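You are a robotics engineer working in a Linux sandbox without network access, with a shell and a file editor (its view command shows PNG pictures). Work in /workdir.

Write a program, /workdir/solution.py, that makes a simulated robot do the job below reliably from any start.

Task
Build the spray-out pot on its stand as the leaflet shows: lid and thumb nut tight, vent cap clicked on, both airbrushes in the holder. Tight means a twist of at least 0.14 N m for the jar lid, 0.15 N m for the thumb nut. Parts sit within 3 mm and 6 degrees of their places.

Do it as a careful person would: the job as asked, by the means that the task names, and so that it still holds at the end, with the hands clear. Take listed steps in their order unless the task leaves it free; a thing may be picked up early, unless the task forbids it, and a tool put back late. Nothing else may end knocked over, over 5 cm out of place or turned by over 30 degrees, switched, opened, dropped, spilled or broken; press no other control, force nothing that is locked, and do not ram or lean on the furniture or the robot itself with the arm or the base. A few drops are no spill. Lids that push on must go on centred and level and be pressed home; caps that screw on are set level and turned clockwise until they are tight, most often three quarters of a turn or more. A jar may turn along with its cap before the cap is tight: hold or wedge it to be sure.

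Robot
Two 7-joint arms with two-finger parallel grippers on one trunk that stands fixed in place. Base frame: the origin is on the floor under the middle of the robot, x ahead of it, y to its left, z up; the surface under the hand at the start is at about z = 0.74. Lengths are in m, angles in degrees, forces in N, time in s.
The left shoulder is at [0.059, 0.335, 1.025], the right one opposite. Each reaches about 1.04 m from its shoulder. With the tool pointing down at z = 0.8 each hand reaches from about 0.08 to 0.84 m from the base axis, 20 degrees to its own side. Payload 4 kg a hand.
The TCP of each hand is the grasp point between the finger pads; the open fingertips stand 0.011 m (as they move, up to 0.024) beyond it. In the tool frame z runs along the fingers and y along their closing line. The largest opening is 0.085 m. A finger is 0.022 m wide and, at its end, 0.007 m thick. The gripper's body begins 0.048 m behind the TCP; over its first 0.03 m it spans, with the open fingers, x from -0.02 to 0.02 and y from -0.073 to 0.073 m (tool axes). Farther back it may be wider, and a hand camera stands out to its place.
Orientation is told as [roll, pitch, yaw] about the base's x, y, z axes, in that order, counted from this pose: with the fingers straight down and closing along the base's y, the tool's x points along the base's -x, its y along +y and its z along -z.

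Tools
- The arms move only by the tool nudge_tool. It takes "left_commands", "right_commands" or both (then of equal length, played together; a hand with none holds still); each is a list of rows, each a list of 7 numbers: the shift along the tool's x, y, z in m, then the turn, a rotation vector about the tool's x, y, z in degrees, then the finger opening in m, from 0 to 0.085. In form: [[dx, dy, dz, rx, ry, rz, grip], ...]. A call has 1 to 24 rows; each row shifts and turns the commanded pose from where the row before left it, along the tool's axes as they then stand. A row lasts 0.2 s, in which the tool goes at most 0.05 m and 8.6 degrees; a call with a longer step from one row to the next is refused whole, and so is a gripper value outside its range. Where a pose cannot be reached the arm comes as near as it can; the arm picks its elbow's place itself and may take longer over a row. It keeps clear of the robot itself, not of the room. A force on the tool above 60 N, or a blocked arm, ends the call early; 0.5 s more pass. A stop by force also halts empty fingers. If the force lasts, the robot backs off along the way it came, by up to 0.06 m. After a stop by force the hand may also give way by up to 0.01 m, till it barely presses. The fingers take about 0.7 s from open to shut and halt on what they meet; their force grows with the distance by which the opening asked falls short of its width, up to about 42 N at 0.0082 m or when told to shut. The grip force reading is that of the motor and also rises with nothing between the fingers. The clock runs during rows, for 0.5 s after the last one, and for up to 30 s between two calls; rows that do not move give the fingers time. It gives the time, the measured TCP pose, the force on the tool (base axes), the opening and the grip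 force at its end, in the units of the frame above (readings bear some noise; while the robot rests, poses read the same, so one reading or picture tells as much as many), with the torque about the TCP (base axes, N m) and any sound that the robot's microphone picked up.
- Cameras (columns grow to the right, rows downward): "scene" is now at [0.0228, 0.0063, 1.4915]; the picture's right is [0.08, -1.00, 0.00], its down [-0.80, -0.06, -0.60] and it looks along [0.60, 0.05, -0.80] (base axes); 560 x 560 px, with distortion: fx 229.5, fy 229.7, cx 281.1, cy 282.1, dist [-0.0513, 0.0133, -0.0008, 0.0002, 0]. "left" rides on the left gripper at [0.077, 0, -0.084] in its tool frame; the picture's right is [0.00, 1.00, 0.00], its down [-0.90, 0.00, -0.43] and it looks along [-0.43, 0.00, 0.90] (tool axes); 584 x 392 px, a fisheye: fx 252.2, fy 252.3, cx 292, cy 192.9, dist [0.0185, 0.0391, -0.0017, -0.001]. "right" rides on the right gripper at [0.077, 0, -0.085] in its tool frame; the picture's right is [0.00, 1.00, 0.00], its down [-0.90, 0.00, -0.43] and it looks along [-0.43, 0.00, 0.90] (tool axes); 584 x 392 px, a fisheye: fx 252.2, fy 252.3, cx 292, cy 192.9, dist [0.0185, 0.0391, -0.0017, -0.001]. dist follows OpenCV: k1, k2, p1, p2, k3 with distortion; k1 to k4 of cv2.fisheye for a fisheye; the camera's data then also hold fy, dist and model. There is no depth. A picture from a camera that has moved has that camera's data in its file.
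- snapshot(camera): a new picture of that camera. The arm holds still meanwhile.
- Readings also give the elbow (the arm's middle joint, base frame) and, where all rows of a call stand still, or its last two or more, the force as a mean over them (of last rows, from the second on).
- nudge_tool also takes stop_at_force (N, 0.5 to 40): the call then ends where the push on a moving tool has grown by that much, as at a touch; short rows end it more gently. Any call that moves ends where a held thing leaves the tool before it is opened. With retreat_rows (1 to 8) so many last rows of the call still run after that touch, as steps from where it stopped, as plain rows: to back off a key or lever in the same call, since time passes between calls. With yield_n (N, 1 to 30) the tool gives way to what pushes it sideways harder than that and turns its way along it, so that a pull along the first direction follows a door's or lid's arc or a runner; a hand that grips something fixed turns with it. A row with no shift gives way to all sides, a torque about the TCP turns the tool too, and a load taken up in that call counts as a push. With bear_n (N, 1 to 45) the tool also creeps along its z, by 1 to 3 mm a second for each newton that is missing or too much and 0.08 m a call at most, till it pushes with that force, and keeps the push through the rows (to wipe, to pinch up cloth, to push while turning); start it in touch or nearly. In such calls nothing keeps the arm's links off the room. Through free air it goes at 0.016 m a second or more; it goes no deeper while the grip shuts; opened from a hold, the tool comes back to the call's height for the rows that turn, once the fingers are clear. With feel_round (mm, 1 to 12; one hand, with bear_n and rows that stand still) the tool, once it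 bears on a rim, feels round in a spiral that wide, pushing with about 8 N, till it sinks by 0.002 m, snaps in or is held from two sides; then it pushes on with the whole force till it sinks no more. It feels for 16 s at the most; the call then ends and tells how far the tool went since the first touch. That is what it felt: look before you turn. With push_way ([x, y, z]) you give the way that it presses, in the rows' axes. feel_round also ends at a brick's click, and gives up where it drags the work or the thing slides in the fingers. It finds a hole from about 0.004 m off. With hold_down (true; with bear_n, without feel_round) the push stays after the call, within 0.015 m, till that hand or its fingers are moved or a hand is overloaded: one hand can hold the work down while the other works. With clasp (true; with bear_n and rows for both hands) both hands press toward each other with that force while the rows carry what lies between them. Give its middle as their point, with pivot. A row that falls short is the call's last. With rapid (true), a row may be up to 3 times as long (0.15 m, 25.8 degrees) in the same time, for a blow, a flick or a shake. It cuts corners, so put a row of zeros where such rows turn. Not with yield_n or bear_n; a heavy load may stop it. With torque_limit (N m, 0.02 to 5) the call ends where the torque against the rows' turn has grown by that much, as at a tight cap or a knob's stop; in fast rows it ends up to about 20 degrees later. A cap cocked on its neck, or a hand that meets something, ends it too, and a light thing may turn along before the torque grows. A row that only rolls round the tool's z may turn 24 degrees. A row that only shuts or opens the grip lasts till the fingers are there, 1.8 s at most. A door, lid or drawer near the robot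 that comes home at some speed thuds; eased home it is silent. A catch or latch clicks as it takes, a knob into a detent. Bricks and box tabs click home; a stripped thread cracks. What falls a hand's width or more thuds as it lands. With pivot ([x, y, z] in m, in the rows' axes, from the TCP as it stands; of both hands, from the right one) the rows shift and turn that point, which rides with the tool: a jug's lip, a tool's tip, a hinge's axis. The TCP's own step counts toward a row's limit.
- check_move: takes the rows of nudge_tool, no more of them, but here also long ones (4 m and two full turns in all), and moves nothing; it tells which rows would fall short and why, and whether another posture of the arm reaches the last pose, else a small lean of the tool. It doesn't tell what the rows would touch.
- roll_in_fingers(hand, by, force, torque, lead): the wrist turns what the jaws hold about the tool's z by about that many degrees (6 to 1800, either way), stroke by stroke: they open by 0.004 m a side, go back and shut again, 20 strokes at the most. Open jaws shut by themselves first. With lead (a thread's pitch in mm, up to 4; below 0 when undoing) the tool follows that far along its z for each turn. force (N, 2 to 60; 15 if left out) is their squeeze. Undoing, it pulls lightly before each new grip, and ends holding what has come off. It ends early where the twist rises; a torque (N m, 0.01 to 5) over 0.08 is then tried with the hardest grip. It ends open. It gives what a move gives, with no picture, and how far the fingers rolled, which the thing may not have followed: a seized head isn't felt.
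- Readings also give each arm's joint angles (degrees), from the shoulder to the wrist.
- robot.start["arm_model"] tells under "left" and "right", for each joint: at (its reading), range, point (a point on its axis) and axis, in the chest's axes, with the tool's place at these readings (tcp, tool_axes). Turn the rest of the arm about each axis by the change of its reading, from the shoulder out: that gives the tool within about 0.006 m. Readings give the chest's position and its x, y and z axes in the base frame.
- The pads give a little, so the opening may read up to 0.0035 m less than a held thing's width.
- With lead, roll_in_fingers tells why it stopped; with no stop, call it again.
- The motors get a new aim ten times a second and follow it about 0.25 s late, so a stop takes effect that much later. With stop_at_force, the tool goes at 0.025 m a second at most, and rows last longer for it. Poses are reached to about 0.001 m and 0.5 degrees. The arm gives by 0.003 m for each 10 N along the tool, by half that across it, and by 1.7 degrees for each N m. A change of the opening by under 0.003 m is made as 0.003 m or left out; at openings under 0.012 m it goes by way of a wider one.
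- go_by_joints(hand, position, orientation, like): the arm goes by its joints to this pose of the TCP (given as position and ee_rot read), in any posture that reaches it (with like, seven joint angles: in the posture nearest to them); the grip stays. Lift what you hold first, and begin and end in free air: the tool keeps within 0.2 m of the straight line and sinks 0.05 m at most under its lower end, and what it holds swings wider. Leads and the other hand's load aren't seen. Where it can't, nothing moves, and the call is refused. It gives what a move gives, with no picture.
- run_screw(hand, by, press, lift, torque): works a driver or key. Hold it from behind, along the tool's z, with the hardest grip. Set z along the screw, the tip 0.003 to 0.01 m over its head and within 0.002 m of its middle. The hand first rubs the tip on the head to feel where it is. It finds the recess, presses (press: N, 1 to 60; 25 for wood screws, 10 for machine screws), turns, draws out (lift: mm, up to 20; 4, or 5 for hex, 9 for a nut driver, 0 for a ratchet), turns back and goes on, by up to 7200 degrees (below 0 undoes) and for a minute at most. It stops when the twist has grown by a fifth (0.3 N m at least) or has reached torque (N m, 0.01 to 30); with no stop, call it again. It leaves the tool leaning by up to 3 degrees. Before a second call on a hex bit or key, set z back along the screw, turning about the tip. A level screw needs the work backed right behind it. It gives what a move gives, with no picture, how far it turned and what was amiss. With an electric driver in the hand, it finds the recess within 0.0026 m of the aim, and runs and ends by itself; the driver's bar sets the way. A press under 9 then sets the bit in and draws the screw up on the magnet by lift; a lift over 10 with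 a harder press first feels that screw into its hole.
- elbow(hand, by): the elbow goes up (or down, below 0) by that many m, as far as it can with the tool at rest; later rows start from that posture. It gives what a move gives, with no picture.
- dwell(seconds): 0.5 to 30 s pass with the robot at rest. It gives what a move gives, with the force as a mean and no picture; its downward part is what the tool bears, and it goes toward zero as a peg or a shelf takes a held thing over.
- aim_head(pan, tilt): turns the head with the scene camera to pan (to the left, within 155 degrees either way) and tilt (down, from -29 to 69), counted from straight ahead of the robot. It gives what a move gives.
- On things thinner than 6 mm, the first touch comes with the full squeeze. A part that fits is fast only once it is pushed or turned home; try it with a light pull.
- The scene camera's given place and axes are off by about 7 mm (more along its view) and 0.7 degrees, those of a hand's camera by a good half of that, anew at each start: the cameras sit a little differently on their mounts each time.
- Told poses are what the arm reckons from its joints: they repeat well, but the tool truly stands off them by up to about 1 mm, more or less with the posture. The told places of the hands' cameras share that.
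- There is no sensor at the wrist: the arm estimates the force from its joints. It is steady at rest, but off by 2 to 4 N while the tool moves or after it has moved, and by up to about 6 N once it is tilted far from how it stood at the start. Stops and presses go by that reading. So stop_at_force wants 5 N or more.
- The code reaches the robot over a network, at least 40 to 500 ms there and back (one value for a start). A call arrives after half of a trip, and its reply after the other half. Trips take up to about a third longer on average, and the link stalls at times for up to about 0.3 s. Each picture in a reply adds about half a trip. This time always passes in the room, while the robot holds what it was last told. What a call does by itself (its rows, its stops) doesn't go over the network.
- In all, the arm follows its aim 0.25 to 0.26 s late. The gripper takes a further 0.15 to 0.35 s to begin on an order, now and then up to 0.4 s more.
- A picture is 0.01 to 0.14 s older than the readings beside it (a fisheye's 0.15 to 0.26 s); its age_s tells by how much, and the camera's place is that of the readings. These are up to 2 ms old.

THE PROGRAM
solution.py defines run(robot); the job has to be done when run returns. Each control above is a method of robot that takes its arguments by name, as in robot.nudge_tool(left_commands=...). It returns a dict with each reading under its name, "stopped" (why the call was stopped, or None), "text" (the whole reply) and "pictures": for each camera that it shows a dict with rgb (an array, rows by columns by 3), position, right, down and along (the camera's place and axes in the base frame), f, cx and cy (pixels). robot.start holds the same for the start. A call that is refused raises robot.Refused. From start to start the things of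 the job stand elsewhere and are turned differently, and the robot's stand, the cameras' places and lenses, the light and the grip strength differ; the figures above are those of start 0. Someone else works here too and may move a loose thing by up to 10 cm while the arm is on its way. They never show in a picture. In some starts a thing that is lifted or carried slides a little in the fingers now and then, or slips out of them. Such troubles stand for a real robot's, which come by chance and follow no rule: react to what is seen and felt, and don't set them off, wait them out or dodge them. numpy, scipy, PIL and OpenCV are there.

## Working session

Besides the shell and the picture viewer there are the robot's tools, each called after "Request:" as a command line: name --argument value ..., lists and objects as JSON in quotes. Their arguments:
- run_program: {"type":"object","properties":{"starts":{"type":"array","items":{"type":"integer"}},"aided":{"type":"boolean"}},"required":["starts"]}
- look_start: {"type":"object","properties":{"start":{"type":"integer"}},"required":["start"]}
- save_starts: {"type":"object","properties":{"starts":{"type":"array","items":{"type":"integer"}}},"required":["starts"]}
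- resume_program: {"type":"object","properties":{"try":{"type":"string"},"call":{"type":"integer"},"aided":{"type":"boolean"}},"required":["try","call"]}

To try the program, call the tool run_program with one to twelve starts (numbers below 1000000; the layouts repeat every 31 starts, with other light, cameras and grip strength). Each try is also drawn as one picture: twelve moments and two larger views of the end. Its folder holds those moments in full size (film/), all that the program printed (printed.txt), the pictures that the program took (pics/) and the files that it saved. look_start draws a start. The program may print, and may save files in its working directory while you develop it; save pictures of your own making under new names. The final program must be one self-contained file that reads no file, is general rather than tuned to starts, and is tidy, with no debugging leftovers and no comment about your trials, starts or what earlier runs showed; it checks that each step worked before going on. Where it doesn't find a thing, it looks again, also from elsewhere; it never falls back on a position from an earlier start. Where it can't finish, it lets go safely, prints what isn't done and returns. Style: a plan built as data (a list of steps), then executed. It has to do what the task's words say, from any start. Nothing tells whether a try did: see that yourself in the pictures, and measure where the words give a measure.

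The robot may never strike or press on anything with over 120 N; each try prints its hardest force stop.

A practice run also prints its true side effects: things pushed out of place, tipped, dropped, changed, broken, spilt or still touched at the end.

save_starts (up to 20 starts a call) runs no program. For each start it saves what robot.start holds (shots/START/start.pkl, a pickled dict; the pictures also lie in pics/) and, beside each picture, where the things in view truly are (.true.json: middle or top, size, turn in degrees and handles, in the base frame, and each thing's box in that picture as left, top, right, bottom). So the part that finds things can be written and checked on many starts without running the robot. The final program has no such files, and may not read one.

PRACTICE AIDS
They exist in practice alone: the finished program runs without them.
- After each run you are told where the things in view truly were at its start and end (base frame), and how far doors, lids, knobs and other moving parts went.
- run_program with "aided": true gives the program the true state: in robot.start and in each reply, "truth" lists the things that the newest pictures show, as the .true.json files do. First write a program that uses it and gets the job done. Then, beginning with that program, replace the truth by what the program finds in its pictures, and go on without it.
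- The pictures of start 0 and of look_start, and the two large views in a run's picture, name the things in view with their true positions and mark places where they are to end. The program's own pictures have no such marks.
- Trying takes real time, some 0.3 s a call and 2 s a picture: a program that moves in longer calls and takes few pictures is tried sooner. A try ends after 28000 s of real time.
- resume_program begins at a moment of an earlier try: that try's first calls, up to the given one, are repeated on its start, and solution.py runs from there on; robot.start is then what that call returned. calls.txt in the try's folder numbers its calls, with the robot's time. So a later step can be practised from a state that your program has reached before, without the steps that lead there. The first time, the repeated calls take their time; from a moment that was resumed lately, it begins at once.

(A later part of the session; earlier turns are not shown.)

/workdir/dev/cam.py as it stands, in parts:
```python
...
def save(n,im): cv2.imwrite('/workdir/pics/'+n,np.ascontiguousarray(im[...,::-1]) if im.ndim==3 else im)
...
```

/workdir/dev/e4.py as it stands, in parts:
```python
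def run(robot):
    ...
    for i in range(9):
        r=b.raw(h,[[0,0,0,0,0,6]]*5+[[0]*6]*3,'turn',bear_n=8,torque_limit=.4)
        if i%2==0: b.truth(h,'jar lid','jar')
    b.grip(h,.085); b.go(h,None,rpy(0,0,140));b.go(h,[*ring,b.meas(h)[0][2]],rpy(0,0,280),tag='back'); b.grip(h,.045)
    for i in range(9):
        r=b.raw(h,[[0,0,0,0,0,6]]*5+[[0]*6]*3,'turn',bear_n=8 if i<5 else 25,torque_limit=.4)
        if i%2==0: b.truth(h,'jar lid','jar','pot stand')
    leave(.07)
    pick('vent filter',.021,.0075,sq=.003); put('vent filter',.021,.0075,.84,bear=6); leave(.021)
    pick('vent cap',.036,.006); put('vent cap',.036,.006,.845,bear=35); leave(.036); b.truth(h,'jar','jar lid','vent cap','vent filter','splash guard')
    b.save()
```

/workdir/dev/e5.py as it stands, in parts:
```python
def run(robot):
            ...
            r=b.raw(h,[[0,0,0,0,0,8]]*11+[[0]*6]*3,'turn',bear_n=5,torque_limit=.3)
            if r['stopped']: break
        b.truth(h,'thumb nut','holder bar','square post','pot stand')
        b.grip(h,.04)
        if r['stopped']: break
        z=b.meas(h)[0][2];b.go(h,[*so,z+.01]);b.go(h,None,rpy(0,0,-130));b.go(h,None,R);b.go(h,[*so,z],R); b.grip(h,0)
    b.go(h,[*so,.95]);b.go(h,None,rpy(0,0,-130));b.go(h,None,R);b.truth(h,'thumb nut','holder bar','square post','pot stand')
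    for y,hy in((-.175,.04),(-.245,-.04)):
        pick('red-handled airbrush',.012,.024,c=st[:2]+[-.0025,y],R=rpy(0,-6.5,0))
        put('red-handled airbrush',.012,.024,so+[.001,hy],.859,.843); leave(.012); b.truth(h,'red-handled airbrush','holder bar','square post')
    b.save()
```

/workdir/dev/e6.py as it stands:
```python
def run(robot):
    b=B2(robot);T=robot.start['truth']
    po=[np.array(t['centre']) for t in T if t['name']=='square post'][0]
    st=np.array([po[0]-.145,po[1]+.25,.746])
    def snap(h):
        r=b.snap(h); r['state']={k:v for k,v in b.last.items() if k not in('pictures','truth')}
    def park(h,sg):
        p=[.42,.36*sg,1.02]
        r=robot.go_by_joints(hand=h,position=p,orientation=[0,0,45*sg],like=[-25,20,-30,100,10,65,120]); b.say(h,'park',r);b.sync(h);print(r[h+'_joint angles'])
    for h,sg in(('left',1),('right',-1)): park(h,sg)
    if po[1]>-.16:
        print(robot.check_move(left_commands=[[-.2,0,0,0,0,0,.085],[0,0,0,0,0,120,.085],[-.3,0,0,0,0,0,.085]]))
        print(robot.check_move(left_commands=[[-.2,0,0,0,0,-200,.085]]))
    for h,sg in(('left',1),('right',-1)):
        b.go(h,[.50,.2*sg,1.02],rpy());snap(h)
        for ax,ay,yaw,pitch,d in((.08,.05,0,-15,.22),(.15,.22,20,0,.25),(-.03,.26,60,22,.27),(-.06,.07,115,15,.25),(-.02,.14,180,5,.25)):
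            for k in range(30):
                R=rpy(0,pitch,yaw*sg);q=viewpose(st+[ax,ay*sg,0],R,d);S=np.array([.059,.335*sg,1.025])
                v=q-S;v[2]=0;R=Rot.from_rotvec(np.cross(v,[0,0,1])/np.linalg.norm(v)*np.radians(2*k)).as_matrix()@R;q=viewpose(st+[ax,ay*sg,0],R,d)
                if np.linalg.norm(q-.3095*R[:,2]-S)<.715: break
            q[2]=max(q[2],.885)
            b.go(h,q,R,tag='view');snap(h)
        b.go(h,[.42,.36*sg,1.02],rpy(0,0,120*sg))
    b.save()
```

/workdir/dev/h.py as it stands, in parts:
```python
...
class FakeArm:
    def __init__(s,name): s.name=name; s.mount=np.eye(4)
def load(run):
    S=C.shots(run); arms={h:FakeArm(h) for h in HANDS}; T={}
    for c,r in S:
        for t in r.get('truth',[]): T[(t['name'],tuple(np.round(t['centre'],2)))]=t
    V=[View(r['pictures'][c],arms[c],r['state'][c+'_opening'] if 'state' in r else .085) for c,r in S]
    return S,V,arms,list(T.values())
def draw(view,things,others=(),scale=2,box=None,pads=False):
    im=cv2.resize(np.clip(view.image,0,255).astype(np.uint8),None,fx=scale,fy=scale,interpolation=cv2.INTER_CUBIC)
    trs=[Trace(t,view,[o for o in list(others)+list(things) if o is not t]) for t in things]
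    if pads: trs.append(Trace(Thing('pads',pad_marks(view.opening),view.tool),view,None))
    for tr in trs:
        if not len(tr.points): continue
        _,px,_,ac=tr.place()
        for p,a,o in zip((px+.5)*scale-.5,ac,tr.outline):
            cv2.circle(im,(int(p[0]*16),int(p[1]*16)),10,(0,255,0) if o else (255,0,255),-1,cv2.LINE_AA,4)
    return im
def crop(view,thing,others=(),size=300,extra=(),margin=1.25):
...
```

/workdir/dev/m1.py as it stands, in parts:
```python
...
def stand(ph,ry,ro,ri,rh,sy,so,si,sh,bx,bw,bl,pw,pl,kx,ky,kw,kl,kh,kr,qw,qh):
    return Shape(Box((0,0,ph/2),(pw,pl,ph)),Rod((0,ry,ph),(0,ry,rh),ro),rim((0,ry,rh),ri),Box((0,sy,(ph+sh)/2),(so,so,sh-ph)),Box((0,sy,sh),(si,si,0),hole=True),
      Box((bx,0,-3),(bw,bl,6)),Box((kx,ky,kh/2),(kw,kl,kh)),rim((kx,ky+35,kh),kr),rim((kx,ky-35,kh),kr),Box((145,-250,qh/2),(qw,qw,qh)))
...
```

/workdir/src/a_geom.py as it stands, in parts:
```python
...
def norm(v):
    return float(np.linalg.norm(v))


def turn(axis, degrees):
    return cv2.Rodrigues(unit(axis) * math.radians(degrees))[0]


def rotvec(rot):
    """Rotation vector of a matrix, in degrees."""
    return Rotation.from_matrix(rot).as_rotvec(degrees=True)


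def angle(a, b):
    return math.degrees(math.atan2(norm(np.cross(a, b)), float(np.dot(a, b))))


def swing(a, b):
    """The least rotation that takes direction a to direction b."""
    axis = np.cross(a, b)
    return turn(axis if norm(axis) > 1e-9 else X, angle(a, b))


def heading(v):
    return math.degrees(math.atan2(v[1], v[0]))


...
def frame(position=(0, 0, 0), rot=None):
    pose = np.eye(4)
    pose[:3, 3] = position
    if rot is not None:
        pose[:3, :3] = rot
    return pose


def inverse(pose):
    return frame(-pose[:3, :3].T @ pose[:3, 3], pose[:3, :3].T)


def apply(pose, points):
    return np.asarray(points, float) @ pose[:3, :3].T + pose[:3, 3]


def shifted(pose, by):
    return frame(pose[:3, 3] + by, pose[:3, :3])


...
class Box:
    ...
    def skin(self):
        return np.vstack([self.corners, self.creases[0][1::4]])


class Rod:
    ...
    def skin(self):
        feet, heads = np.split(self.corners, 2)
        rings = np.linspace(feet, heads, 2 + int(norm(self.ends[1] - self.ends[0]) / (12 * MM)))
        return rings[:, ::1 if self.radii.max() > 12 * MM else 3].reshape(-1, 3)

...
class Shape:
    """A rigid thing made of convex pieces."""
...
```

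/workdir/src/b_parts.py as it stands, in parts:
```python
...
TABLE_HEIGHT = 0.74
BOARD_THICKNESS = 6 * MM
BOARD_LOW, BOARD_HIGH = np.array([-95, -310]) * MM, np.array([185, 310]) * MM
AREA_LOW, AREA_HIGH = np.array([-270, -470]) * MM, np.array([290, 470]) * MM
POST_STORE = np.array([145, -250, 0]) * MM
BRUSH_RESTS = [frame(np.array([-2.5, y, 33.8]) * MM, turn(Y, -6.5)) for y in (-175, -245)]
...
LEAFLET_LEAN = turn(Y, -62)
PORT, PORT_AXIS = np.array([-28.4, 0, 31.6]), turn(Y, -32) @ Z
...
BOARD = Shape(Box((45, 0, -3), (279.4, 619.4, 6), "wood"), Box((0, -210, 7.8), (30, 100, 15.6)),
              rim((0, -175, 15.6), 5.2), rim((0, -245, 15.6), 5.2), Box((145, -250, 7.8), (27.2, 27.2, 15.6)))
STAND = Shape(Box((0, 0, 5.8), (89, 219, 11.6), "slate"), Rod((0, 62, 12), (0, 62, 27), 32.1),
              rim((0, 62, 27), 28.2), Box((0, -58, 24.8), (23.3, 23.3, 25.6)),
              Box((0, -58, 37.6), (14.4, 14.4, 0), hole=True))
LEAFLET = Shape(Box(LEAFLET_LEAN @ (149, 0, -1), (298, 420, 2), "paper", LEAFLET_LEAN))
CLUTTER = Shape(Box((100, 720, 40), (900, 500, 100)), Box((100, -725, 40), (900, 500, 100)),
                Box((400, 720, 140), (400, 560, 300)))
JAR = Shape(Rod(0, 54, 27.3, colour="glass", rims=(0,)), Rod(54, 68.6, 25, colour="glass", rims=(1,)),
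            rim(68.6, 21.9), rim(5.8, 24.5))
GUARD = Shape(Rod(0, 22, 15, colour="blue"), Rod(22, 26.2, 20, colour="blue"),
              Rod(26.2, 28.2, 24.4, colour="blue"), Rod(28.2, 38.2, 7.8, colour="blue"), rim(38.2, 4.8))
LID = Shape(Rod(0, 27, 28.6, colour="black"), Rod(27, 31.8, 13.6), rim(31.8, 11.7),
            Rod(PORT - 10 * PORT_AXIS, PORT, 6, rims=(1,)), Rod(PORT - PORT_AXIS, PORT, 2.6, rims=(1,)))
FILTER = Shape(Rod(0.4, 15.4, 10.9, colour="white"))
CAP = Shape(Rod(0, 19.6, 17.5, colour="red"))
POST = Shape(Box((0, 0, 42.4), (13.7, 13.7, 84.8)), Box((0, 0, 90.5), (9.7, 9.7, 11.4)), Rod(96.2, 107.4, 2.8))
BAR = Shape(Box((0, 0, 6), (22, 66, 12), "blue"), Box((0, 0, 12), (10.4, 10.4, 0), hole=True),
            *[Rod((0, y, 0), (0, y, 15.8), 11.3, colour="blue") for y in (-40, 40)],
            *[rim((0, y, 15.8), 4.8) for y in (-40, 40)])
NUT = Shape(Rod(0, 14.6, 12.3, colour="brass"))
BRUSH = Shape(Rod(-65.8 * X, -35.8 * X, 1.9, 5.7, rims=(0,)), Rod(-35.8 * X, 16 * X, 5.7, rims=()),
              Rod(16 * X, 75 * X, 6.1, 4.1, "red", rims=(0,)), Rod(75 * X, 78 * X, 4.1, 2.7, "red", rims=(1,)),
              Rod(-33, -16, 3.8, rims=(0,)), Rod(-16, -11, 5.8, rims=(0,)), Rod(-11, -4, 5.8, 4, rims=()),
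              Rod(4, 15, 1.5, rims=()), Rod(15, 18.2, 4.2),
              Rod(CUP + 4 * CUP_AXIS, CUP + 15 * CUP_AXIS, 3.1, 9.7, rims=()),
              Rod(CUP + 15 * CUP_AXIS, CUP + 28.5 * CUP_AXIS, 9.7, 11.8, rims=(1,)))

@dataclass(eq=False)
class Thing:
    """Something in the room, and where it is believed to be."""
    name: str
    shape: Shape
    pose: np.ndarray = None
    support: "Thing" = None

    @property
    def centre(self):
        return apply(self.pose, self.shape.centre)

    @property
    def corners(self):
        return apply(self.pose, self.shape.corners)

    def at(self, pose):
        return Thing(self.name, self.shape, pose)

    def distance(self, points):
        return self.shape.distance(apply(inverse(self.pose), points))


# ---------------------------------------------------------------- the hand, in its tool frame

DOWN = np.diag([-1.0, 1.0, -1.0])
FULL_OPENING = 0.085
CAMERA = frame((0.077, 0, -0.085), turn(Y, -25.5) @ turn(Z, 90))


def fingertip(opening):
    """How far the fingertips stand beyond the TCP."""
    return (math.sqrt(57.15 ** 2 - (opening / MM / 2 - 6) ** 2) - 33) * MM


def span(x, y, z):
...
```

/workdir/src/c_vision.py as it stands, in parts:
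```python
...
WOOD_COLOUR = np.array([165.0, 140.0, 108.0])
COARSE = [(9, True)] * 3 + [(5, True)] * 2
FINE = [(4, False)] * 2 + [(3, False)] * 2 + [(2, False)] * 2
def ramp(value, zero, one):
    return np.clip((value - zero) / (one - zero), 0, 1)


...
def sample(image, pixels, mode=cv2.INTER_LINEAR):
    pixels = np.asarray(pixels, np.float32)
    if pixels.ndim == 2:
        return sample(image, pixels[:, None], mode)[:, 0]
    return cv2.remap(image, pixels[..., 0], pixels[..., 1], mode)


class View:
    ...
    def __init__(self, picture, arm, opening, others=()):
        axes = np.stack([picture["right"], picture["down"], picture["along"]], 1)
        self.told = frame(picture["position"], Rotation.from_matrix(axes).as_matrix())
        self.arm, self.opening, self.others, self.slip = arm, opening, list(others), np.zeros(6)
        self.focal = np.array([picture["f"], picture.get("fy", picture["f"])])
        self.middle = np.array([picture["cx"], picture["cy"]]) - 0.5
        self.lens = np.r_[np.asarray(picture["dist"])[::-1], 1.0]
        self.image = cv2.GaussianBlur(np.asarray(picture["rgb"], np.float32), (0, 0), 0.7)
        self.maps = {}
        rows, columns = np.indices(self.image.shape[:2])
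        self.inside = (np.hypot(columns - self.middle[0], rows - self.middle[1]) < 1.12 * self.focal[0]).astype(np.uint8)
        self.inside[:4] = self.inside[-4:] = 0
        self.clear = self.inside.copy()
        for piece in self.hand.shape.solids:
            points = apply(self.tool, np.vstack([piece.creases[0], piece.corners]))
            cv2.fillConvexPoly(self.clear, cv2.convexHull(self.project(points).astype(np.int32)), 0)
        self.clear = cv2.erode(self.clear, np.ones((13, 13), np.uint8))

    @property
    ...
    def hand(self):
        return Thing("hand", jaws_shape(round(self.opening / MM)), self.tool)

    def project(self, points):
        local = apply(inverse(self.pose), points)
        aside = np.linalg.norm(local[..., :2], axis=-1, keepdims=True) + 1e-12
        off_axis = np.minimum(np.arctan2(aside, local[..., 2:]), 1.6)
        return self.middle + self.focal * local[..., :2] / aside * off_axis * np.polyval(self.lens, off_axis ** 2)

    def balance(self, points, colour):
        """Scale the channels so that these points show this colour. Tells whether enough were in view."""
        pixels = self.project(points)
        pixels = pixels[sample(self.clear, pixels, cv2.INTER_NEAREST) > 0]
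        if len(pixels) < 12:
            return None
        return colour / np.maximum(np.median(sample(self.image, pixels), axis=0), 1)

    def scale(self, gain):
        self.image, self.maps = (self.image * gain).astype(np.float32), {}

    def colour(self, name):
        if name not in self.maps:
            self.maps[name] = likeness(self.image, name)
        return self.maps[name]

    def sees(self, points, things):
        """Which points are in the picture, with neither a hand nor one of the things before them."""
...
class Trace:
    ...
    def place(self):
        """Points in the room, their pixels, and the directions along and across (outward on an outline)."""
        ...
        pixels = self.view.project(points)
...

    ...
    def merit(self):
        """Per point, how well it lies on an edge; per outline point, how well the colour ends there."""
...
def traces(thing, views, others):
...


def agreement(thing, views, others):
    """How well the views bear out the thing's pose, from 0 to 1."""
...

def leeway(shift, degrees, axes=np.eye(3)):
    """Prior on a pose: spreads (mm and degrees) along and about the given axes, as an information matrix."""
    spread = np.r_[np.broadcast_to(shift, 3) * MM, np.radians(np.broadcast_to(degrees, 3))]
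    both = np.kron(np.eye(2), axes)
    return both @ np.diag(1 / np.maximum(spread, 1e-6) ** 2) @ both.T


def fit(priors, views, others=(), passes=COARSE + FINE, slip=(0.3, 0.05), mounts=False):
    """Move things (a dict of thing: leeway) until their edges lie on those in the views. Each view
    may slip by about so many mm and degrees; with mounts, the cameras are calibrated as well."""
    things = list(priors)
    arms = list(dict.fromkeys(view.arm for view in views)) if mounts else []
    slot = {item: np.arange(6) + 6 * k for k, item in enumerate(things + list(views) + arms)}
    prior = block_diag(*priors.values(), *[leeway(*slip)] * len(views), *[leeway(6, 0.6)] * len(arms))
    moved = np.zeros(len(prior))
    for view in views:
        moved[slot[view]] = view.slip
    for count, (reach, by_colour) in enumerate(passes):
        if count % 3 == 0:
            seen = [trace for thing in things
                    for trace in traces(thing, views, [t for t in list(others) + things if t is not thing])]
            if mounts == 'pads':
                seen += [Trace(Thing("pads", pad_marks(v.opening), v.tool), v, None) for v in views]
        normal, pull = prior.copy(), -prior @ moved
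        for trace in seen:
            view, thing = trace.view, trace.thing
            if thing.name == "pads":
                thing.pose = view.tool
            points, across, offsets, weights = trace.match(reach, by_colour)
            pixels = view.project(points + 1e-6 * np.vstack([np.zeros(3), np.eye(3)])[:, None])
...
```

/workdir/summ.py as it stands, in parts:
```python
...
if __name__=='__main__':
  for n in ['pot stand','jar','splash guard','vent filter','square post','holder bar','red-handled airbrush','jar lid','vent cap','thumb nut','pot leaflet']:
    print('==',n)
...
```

```bash
cd /workdir && python3 - <<'EOF'
p='src/c_vision.py'; s=open(p).read()
s=s.replace('''        self.clear = self.inside.copy()
        for piece in self.hand.shape.solids:
            points = apply(self.tool, np.vstack([piece.creases[0], piece.corners]))
            cv2.fillConvexPoly(self.clear, cv2.convexHull(self.project(points).astype(np.int32)), 0)
        self.clear = cv2.erode(self.clear, np.ones((13, 13), np.uint8))
''','')
s=s.replace('''    def balance(self, points, colour):
        """Scale the channels so that these points show this colour. Tells whether enough were in view."""
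        pixels = self.project(points)
        pixels = pixels[sample(self.clear, pixels, cv2.INTER_NEAREST) > 0]
        if len(pixels) < 12:
            return None
        return colour / np.maximum(np.median(sample(self.image, pixels), axis=0), 1)

    def scale(self, gain):
        self.image, self.maps = (self.image * gain).astype(np.float32), {}
''','''    def read(self, image, points, things=()):
        """The image's values at many points, and which of them no hand or thing covers."""
        free = self.inside.copy()
        for thing in [self.hand] + self.others + list(things):
            for piece in thing.shape.solids:
                outline = cv2.convexHull(self.project(apply(thing.pose, piece.skin())).astype(np.int32))
                cv2.fillConvexPoly(free, outline, 0)
        pixels = self.project(points)
        return sample(image, pixels), sample(cv2.erode(free, np.ones((5, 5))), pixels, cv2.INTER_NEAREST) > 0

    def balance(self, wood, things):
        """Scale the channels so that these points of the board show its usual colour."""
        values, seen = self.read(self.image, wood, things)
        if seen.sum() > 20:
            self.arm.gain = self.gain * WOOD_COLOUR / np.maximum(np.median(values[seen], axis=0), 1)
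        self.image = (self.image * self.arm.gain / self.gain).astype(np.float32)
        self.gain, self.maps = self.arm.gain, {}
''')
s=s.replace("        self.maps = {}\n        rows","        self.gain, self.maps = np.ones(3), {}\n        rows")
s=s.replace("slip=(0.3, 0.05), mounts=False):","slip=(0.3, 0.05), mounts=False, pads=False):").replace("if mounts == 'pads':","if pads:")
open(p,'w').write(s)
p='src/b_parts.py'; s=open(p).read()
s=s.replace('''    pose: np.ndarray = None
    support: "Thing" = None
''','''    pose: np.ndarray = None
''')
s=s.replace('''

# ---------------------------------------------------------------- the hand''','''

@dataclass(eq=False)
class Part(Thing):
    """A part of the kit. It looks the same after a turn by period degrees about its z (0: round).
    Rests are the attitudes in which it can lie, the usual one first; stores are places made for it."""
    period: int = 0
    rests: tuple = ()
    stores: tuple = ()
    grips: tuple = ()
    support: Thing = None
    views: list = field(default_factory=list)


def tipped(axis, *degrees):
    return tuple(turn(axis, d) for d in degrees)


def make_parts():
    parts = [
        Part("post", POST, period=90, rests=tipped(Y, 90), stores=(frame(POST_STORE),)),
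        Part("lid", LID, period=360, rests=tipped(Y, 0)),
        Part("holder bar", BAR, period=180, rests=tipped(Y, 0, 180, 90)),
        Part("splash guard", GUARD, rests=tipped(Y, 0, 71, 149, 180)),
        Part("vent cap", CAP, rests=tipped(Y, 0, 90)),
        Part("first airbrush", BRUSH, period=360, rests=tipped(X, 80, -80), stores=BRUSH_RESTS),
        Part("second airbrush", BRUSH, period=360, rests=tipped(X, 80, -80), stores=BRUSH_RESTS),
        Part("thumb nut", NUT, rests=tipped(Y, 0, 90)),
        Part("filter", FILTER, rests=tipped(Y, 0, 90)),
        Part("jar", JAR, rests=tipped(Y, 0, 90)),
    ]
    return {part.name: part for part in parts}


# ---------------------------------------------------------------- the hand''')
open(p,'w').write(s)
p='dev/h.py'; s=open(p).read()
s=s.replace("s.mount=np.eye(4)","s.mount=np.eye(4); s.gain=np.ones(3)")
open(p,'w').write(s)
EOF
cat > src/d_find.py <<'EOF'


# ---------------------------------------------------------------- finding things

CELL = 4 * MM
FOUND = 0.5


def grid(low, high, pitch):
    xs, ys = (np.arange(a, b + pitch / 2, pitch) for a, b in zip(low, high))
    return np.stack(np.broadcast_arrays(xs[:, None], ys, 0.0), -1)


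def within(points, low, high):
    return np.all((points[..., :2] > low) & (points[..., :2] < high), axis=-1)


def votes(readings):
    """Mean of what several views read at the same points; it fades where few of them see a point."""
    return sum(values * seen for values, seen in readings) / (sum(seen for _, seen in readings) + 0.4)


def spots(vote, radius, count):
    """The cells in which a patch of about this radius stands out most, each with its long direction."""
    size = radius / CELL
    response = cv2.GaussianBlur(vote, (0, 0), 0.5 * size) - 0.8 * cv2.GaussianBlur(vote, (0, 0), 1.2 * size)
    cells = np.moveaxis(np.indices(vote.shape), 0, -1)
    least = max(0.2 * response.max(), 0.015)
    for _ in range(count):
        peak = np.unravel_index(response.argmax(), vote.shape)
        if response[peak] < least:
            return
        near = np.linalg.norm(cells - peak, axis=2) < 1.1 * size
        spread = np.cov(cells[near].T, aweights=vote[near] ** 2 + 1e-9)
        response[near] = 0
        yield peak, heading(np.linalg.eigh(spread)[1][:, 1])


class Bench:
    """What is known of the work place."""

    def __init__(self):
        self.board, self.stand = Thing("board", BOARD), Thing("stand", STAND)
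        self.leaflet, self.clutter = Thing("leaflet", LEAFLET), Thing("clutter", CLUTTER)
        self.parts = make_parts()

    def things(self, *without):
        everything = [self.board, self.stand, self.leaflet, self.clutter, *self.parts.values()]
        return [thing for thing in everything if thing.pose is not None and thing not in without]

    def ground(self, points):
        """Height of the table, the board or the stand's plate under each point."""
        on_board = within(apply(inverse(self.board.pose), points), BOARD_LOW, BOARD_HIGH)
        on_plate = within(apply(inverse(self.stand.pose), points), -PLATE[:2] / 2, PLATE[:2] / 2)
        return self.board.pose[2, 3] - BOARD_THICKNESS * ~on_board + PLATE[2] * on_plate

    def balance(self, view):
        if self.board.pose is not None:
            wood = grid(BOARD_LOW + 0.015, BOARD_HIGH - 0.015, 0.015).reshape(-1, 3)
            view.balance(apply(self.board.pose, wood), self.things(self.board, self.clutter))

    def find_board(self, views):
        """Look for a warm rectangle with the grey stand on it. Tells whether there is one."""
        points = grid((0.1, -0.8), (1.1, 0.8), CELL) + Z * (TABLE_HEIGHT + BOARD_THICKNESS)
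        readings = []
        for view in views:
            warmth, seen = view.read(np.log((view.image[..., 0] + 4) / (view.image[..., 2] + 4)), points)
            readings.append((ramp(warmth - np.percentile(warmth[seen], 35), 0.08, 0.3) - 0.5, seen))
        vote, best = votes(readings), 0.2
        for yaw in range(-40, 41, 2):
            local = grid((-0.44, -0.44), (0.44, 0.44), CELL) @ turn(Z, yaw)
            plate, board = within(local, -PLATE[:2] / 2, PLATE[:2] / 2), within(local, BOARD_LOW, BOARD_HIGH)
            border = within(local, BOARD_LOW - 0.04, BOARD_HIGH + 0.04) & ~board
            kernel = sum(k * area / area.sum() for k, area in ((0.5, board & ~plate), (-0.25, plate), (-0.25, border)))
            score = cv2.filter2D(vote, -1, kernel, borderType=cv2.BORDER_CONSTANT)
            if score.max() > best:
                best, self.board.pose = score.max(), frame(points.reshape(-1, 3)[score.argmax()], turn(Z, yaw))
        self.stand.pose = self.clutter.pose = self.board.pose
        return self.board.pose is not None

    def calibrate(self, views):
        """Fit board, stand and the cameras' mounts together. Tells whether the views agree with the result."""
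        for view in views:
            self.balance(view)
        priors = {thing: leeway((20, 20, 3), (0.01, 0.01, 3)) for thing in (self.board, self.stand)}
        fit(priors, views, passes=[(18, True)] * 3 + COARSE + FINE, mounts=True)
        fit(priors, views, passes=FINE[2:], mounts=True, pads=True)
        self.clutter.pose = self.board.pose
        return agreement(self.stand, views, [self.board]) > FOUND

    def find_leaflet(self, views):
        """The leaflet leans behind the board, anywhere along it."""
        sheet = grid((0.01, -0.2), (0.12, 0.2), 0.01).reshape(-1, 3) @ LEAFLET_LEAN.T
        poses = [self.board.pose @ frame((0.215, y, -BOARD_THICKNESS)) for y in np.arange(-0.2, 0.2, 0.005)]
        points = np.array([apply(pose, sheet) for pose in poses])
        vote = votes([view.read(view.colour("paper"), points) for view in views])
        self.leaflet.pose = poses[vote.mean(1).argmax()]
        fit({self.leaflet: leeway((15, 15, 1), (0.1, 1, 4))}, views, passes=[(14, True)] * 3 + COARSE, slip=(0, 0))

    def lowered(self, shape, rot, place):
        """The pose in which a shape, held in this attitude with its middle over a place, touches the ground."""
        pose = frame(place - rot @ shape.centre, rot)
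        points = apply(pose, shape.skin)
        return shifted(pose, Z * np.max(self.ground(points) - points[:, 2]))

    def settled(self, shape, rot, place):
        """The same, after it has tipped as far as it would."""
        for step in (8, 8, 8, 4, 4, 2, 2, 1, 0.5):
            tips = [rot] + [turn(turn(Z, way) @ X, step) @ rot for way in range(0, 360, 45)]
            rot = min(tips, key=lambda r: apply(self.lowered(shape, r, place), shape.centre)[2])
        return self.lowered(shape, rot, place)

    def guesses(self, part, rest, place, direction):
        """Poses of a part whose coloured patch shows at this place, long in this direction."""
        painted = part.shape.painted
        extent = np.ptp(painted.corners @ rest.T, axis=0)
        if max(extent[:2]) > 2 * min(extent[:2]):
            yaws = direction - 90 * extent[:2].argmax() + np.array([0, 180])
        else:
            yaws = [0] if abs(rest[2, 2]) > 0.99 else range(0, 360, 45)
        for yaw in yaws:
            rot = turn(Z, yaw) @ rest
            middle = place + rot @ (part.shape.centre - painted.centre)
            level, leaning = self.lowered(part.shape, rot, middle), self.settled(part.shape, rot, middle)
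            yield from [leaning] if gap(level, leaning)[1] < 12 else [leaning, level]

    def best_views(self, thing, views, others, count=5):
        points = apply(thing.pose, thing.shape.skin[::5])
        worth = [view.sees(points, others).mean() ** 2 / norm(view.pose[:3, 3] - thing.centre) for view in views]
        return [views[k] for k in np.argsort(worth)[::-1][:count] if worth[k] > 0.4]

    def try_pose(self, part, pose, views):
        """Fit a part from a first guess: how well it agrees, its pose and the views that show it."""
        trial, others = part.at(pose), self.things(part)
        views = self.best_views(trial, views, others)
        if not views:
            return 0.0, pose, views
        prior = leeway((8, 8, 1.5), (4, 4, 10 if part.period else 0.01), swing(Z, pose[:3, 2]) if not part.period else np.eye(3))
        prior = leeway((8, 8, 1.5), (4, 4, 15))
        fit({trial: prior}, views, others, COARSE, slip=(0, 0))
        if part.shape is LID:
            spun = [trial.at(trial.pose @ frame(rot=turn(Z, yaw))) for yaw in range(0, 360, 6)]
            trial = max(spun, key=lambda lid: evidence(Thing("port", LID_PORT, lid.pose), views, others + [lid]))
        fit({trial: prior}, views, others, FINE, slip=(0, 0))
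        return agreement(trial, views, others), trial.pose, views

    def find(self, part, views):
        """Search the views for a loose part. Tells whether it was found."""
        trials = [self.try_pose(part, self.board.pose @ store, views) for store in part.stores]
        if part.shape.colour:
            painted = part.shape.painted
            points = apply(self.board.pose, grid(AREA_LOW, AREA_HIGH, CELL))
            points[..., 2] = self.ground(points) + 0.55 * np.ptp(painted.corners, axis=0).min()
            covers = self.things(part, self.board, self.clutter, *[self.stand] * (part.shape is not LID))
            vote = votes([view.read(view.colour(part.shape.colour), points, covers) for view in views])
            self.vote = vote
            for cell, direction in spots(vote, painted.radius, 4):
                for rest in part.rests:
                    trials += [self.try_pose(part, pose, views) for pose in self.guesses(part, rest, points[cell], direction)]
        self.trials = trials
        others = [other for other in self.parts.values() if other is not part and other.pose is not None]
        trials = [t for t in trials if all(norm(other.centre - part.at(t[1]).centre) > 0.015 for other in others)]
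        score, pose, views = max(trials, key=lambda trial: trial[0], default=(0, None, []))
        part.pose, part.views = (pose, views) if score > FOUND else (None, [])
        return part.pose is not None
EOF
python3 - <<'EOF'
p='/workdir/src/b_parts.py'; s=open(p).read()
s=s.replace('''POST_STORE =''','''PLATE = np.array([89, 219, 12]) * MM
POST_STORE =''')
s=s.replace('''LID = Shape(Rod(0, 27, 28.6, colour="black"), Rod(27, 31.8, 13.6), rim(31.8, 11.7),
            Rod(PORT - 10 * PORT_AXIS, PORT, 6, rims=(1,)), Rod(PORT - PORT_AXIS, PORT, 2.6, rims=(1,)))''','''LID_PORT = Shape(Rod(PORT - 10 * PORT_AXIS, PORT, 6, rims=(1,)), Rod(PORT - PORT_AXIS, PORT, 2.6, rims=(1,)))
LID = Shape(Rod(0, 27, 28.6, colour="black"), Rod(27, 31.8, 13.6), rim(31.8, 11.7), *LID_PORT.pieces)''')
open(p,'w').write(s)
p='/workdir/src/c_vision.py'; s=open(p).read()
s=s.replace('''def leeway(''','''def evidence(thing, views, others):
    """How much more of the thing's edges the views show than chance would."""
    return sum(float(np.sum(trace.merit()[0] - 0.4)) for trace in traces(thing, views, others))


def leeway(''')
open(p,'w').write(s)
EOF
cat > dev/t4.py <<'EOF'
from h import *
NAMES={'post':'square post','lid':'jar lid','filter':'vent filter','first airbrush':'red-handled airbrush','second airbrush':'red-handled airbrush'}
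for run in sys.argv[1:]:
    S,V,arms,T=load(run); b=Bench(); t0=time.process_time()
    print(run,b.find_board([V[0],V[6]]),b.board.pose[:3,3],heading(b.board.pose[:3,0]),b.calibrate(V),b.stand.pose[:3,3])
    b.find_leaflet(V); print(' leaflet',b.leaflet.centre,rotvec(b.leaflet.pose[:3,:3]),[(t['centre'],t['yaw']) for t in T if t['name']=='pot leaflet'],round(time.process_time()-t0,1))
    IM=[];VO=[]
    for p in b.parts.values():
        t0=time.process_time(); ok=b.find(p,V); sc=sorted([round(t[0],2) for t in b.trials])[::-1]
        if p.shape.colour: VO.append(np.repeat((b.vote[::-1,::-1,None]*255).astype(np.uint8),3,2))
        if not ok: print('  ',p.name,'NOT FOUND',sc[:5]); continue
        t=min([t for t in T if t['name']==NAMES.get(p.name,p.name)],key=lambda t:norm(t['centre']-p.centre))
        print(f"   {p.name:16s} err",np.round((p.centre-t['centre'])*1000,1),'tilt',round(angle(p.pose[:3,2],Z),1),t['tilt'],'yaw',round(heading(p.pose[:3,0])-90),t['yaw'],sc[:5],len(sc),round(time.process_time()-t0,1))
        IM+=[crop(v,p,b.things(p),200) for v in p.views[:4]]
    C.save('o.png',C.grid(IM,8)); C.save('v.png',C.grid(VO,3))
EOF
cd dev; python3 t4.py 008_start7 008_start0 008_start13 008_start15
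```

```text
008_start7 True [0.56  0.104 0.746] 0.0 True [0.5628 0.1    0.7464]
 leaflet [0.8516 0.049  0.8725] [-0.0217  2.0196  1.0449] [([0.872, 0.049, 0.873], -89.0)] 1.7
   post             err [-1.2 -0.   0.2] tilt 0.8 0 yaw -88 -90.0 [0.58] 1 0.1
   lid              err [0.5 1.1 0.3] tilt 4.2 0 yaw 89 92.0 [0.51, 0.15, 0.12, 0.09] 4 1.7
   holder bar       err [-0.6 -0.8 -0.7] tilt 0.7 0 yaw -111 70.0 [0.81, 0.81, 0.7, 0.58, 0.5] 24 3.0
   splash guard     err [-0.4  1.1  0.3] tilt 0.8 0 yaw -83 -38.0 [0.77, 0.5, 0.5, 0.49, 0.48] 89 9.1
   vent cap         err [-0.5  0.2  1.7] tilt 1.9 0 yaw -76 60.0 [0.69, 0.56, 0.55, 0.54, 0.54] 41 3.1
   first airbrush   err [-1.2 -0.3 -0.4] tilt 81.2 81 yaw 18 35.0 [0.73, 0.69, 0.64, 0.6, 0.55] 18 2.9
   second airbrush  err [-0.7  0.2 -0.7] tilt 93.1 95 yaw -188 39.0 [0.69, 0.6, 0.39, 0.37, 0.36] 10 1.6
   thumb nut        err [-1.5 -0.3 -0.4] tilt 1.4 0 yaw -85 113.0 [0.76, 0.76, 0.75, 0.7, 0.61] 36 2.7
   filter           err [-0.4 -0.5  0. ] tilt 27.3 30 yaw -89 114.0 [0.74, 0.65, 0.59, 0.59, 0.59] 69 3.6
   jar NOT FOUND [0.48, 0.25, 0.23, 0.23, 0.22]
008_start0 True [0.616 0.    0.746] 0.0 True [0.6136 0.0006 0.7462]
 leaflet [0.9097 0.0006 0.8732] [ 0.0459  2.8479 -0.1358] [([0.928, 0.0, 0.873], -90.0)] 1.8
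   post             err [-0.2  1.2 -0.9] tilt 0.3 0 yaw -90 -90.0 [0.61] 1 0.1
   lid              err [0.5 0.7 0.5] tilt 0.3 0 yaw -90 -90.0 [0.53, 0.15, 0.1, 0.08] 4 2.1
   holder bar       err [1.  0.8 1. ] tilt 1.7 0 yaw -264 -84.0 [0.81, 0.81, 0.74, 0.74, 0.55] 24 3.5
   splash guard     err [ 0.4 -0.8  2.2] tilt 69.8 71 yaw -97 -85.0 [0.75, 0.74, 0.74, 0.73, 0.52] 66 10.4
   vent cap         err [ 0.2  0.9 -0.3] tilt 0.6 0 yaw -97 -28.0 [0.82, 0.82, 0.82, 0.82, 0.79] 50 4.3
   first airbrush   err [ 1.   0.2 -0.9] tilt 6.4 6 yaw -91 -90.0 [0.72, 0.71, 0.16, 0.15, 0.07] 18 3.3
   second airbrush  err [ 1.   0.  -1.8] tilt 6.9 6 yaw -90 -90.0 [0.76, 0.71, 0.32, 0.32, 0.18] 18 3.3
   thumb nut        err [0.3 0.5 1.4] tilt 0.7 0 yaw -89 17.0 [0.72, 0.71, 0.64, 0.64, 0.6] 36 2.7
   filter           err [0.8 0.5 0.7] tilt 21.6 28 yaw -88 -117.0 [0.81, 0.81, 0.79, 0.78, 0.65] 70 4.4
   jar              err [0.7 0.7 0.3] tilt 0.2 0 yaw -86 82.0 [0.63, 0.2, 0.19, 0.19, 0.18] 37 4.5
008_start13 True [ 0.62  -0.052  0.746] 0.0 True [ 0.6131 -0.0502  0.746 ]
 leaflet [0.9051 0.0203 0.8732] [0.0448 1.8116 1.5022] [([0.926, 0.022, 0.873], -89.0)] 1.7
   post             err [ 0.1 -0.4 -0.3] tilt 0.5 0 yaw -91 -90.0 [0.65] 1 0.1
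   lid              err [ 0.  -0.1 -0.3] tilt 10.7 11 yaw 70 70.0 [0.63, 0.17, 0.15, 0.13] 4 1.7
   holder bar       err [-0.  -0.3  0.4] tilt 1.0 0 yaw -94 -94.0 [0.86, 0.86, 0.75, 0.75, 0.57] 24 3.3
   splash guard     err [0.5 0.1 1.2] tilt 0.2 0 yaw -93 -41.0 [0.79, 0.46, 0.46, 0.44, 0.42] 77 11.4
   vent cap         err [0.4 0.3 0.4] tilt 0.4 0 yaw -66 56.0 [0.78, 0.59, 0.59, 0.57, 0.57] 44 3.4
   first airbrush   err [-1.4 -0.9 -0.8] tilt 81.0 81 yaw 36 55.0 [0.73, 0.68, 0.65, 0.61, 0.57] 18 2.9
   second airbrush  err [-0.8 -1.4 -0.2] tilt 90.4 91 yaw -205 48.0 [0.68, 0.63, 0.61, 0.6, 0.47] 15 2.5
   thumb nut        err [ 0.3 -0.2 -1.2] tilt 0.8 0 yaw -83 -72.0 [0.85, 0.84, 0.84, 0.84, 0.69] 36 2.6
   filter           err [-0.5 -0.3 -0.2] tilt 25.3 28 yaw -91 38.0 [0.73, 0.73, 0.66, 0.64, 0.64] 69 3.3
   jar NOT FOUND [0.49, 0.17, 0.17, 0.17, 0.17]
008_start15 True [ 0.568 -0.056  0.746] 0.0 True [ 0.5631 -0.0499  0.7462]
 leaflet [ 0.8539 -0.0673  0.8724] [-0.001   1.3844  0.3727] [([0.875, -0.067, 0.873], -90.0)] 1.7
   post             err [ 1.   0.1 -1.2] tilt 1.7 0 yaw -90 -90.0 [0.62] 1 0.1
   lid              err [ 0.1 -0.2  0.1] tilt 2.6 0 yaw 81 74.0 [0.65, 0.14, 0.13, 0.12] 4 1.9
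   holder bar       err [ 0.   0.3 -0. ] tilt 0.7 0 yaw 76 -104.0 [0.86, 0.86, 0.74, 0.74, 0.58] 24 3.2
   splash guard     err [0.1 0.2 0.5] tilt 72.2 71 yaw 60 -90.0 [0.77, 0.37, 0.37, 0.35, 0.35] 66 9.5
   vent cap         err [-0.1  0.1 -0. ] tilt 1.2 0 yaw -94 18.0 [0.91, 0.91, 0.88, 0.88, 0.78] 43 3.4
   first airbrush   err [ 0.3 -0.5 -0.9] tilt 6.3 6 yaw -90 -90.0 [0.77, 0.71, 0.62, 0.35, 0.35] 18 2.9
   second airbrush  err [-0.4 -1.8  0. ] tilt 89.2 90 yaw -234 38.0 [0.76, 0.71, 0.62, 0.51, 0.51] 14 2.4
   thumb nut        err [ 0.2  0.3 -0.5] tilt 2.0 0 yaw -87 -171.0 [0.79, 0.79, 0.78, 0.74, 0.65] 36 2.7
   filter           err [ 257.5 -130.    -1.3] tilt 100.5 28 yaw -113 160.0 [0.77, 0.76, 0.75, 0.75, 0.74] 69 4.1
   jar              err [ 0.2 -0.3  0.6] tilt 10.0 10 yaw -87 -82.0 [0.53, 0.2, 0.19, 0.18, 0.17] 39 5.4
```

```bash
cd /workdir/dev; cp ../pics/o.png ../pics/o2.png
```

```text
(no output)
```

View /workdir/pics/o.png

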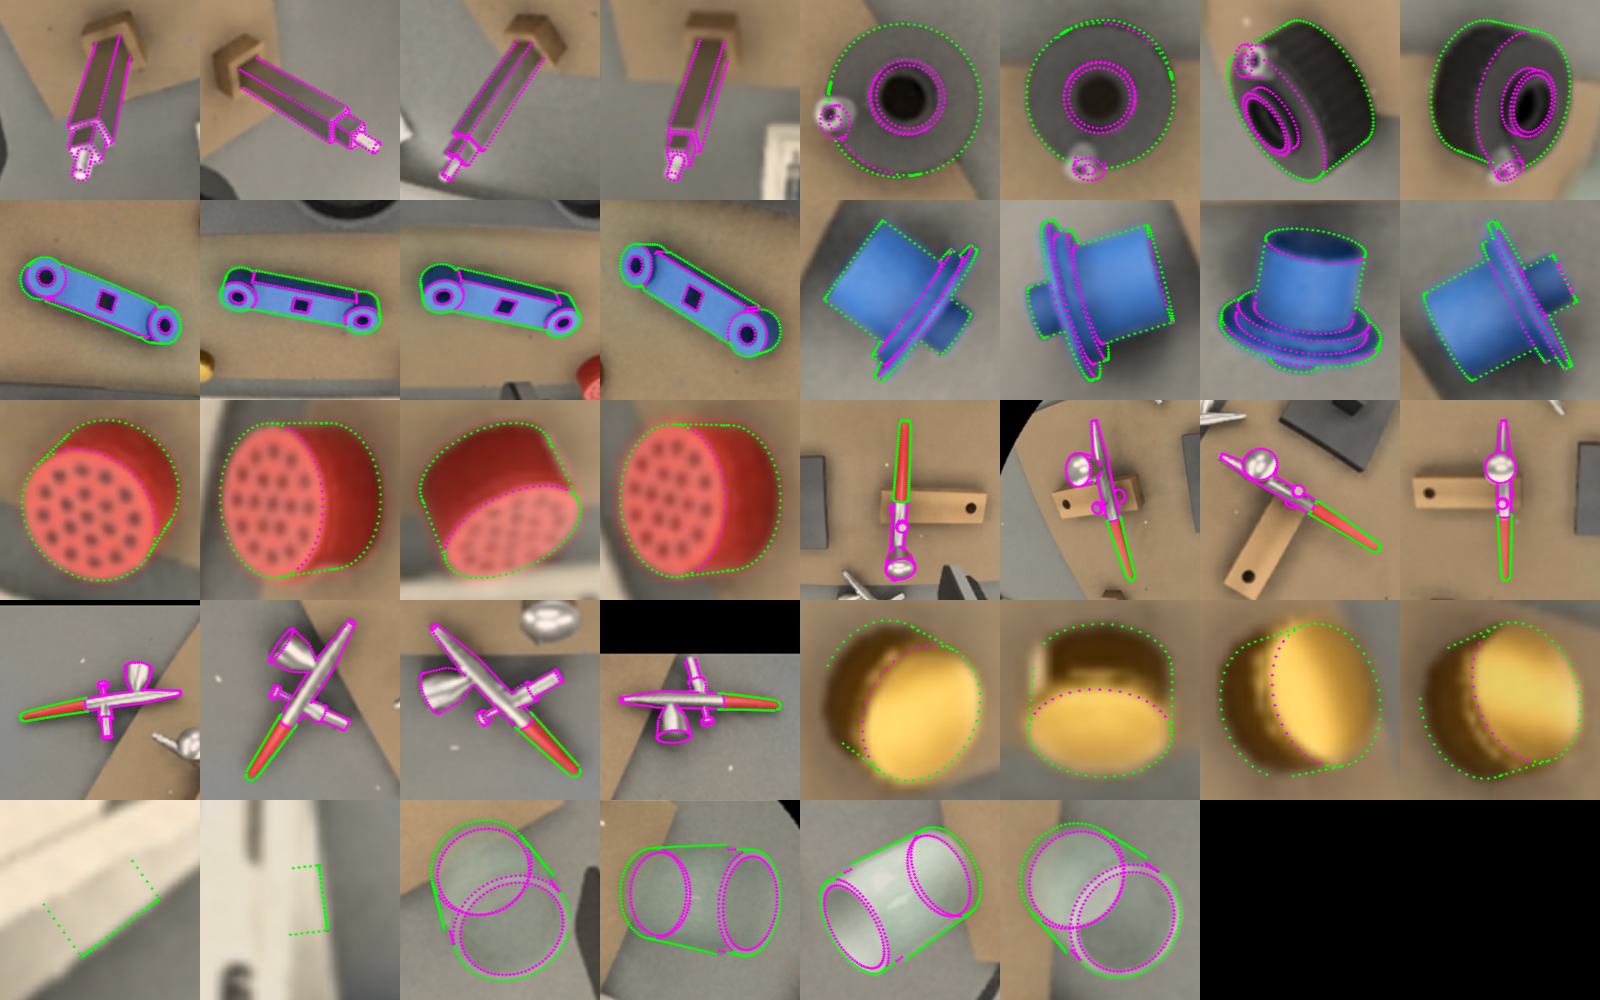

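View /workdir/pics/v.png

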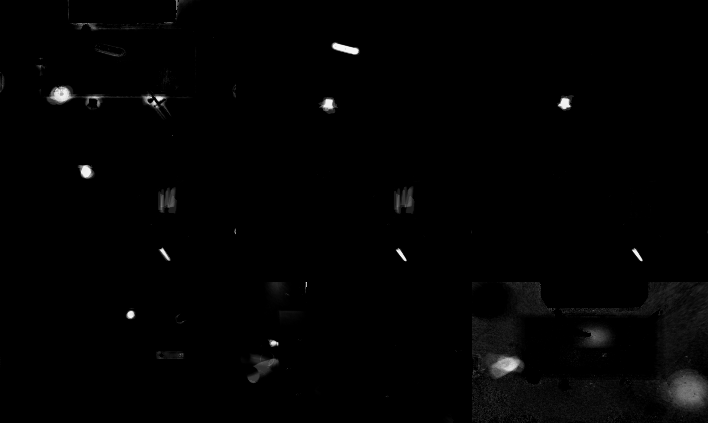

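```bash
cd /workdir/dev; cat > t5.py <<'EOF'
from h import *
IM=[]
for run in ('008_start13','008_start0'):
    S,V,arms,T=load(run); b=Bench(); b.find_board([V[0],V[6]]); b.calibrate(V); b.find_leaflet(V)
    p=b.parts['lid']; b.find(p,V)
    for v in p.views[:5]:
        t=Thing('p',LID_PORT,p.pose); IM.append(crop(v,t,[p],300,[p],2.6))
    for v in p.views[:5]:
        t=Thing('p',LID_PORT,p.pose); IM.append(np.clip(crop(v,t,[Thing('x',Shape(Box((0,0,0),(200,200,200))),p.pose)],300,[],2.6)*1.5,0,255).astype(np.uint8))
C.save('o.png',C.grid(IM,5))
EOF
python3 t5.py
```

```text
(no output)
```

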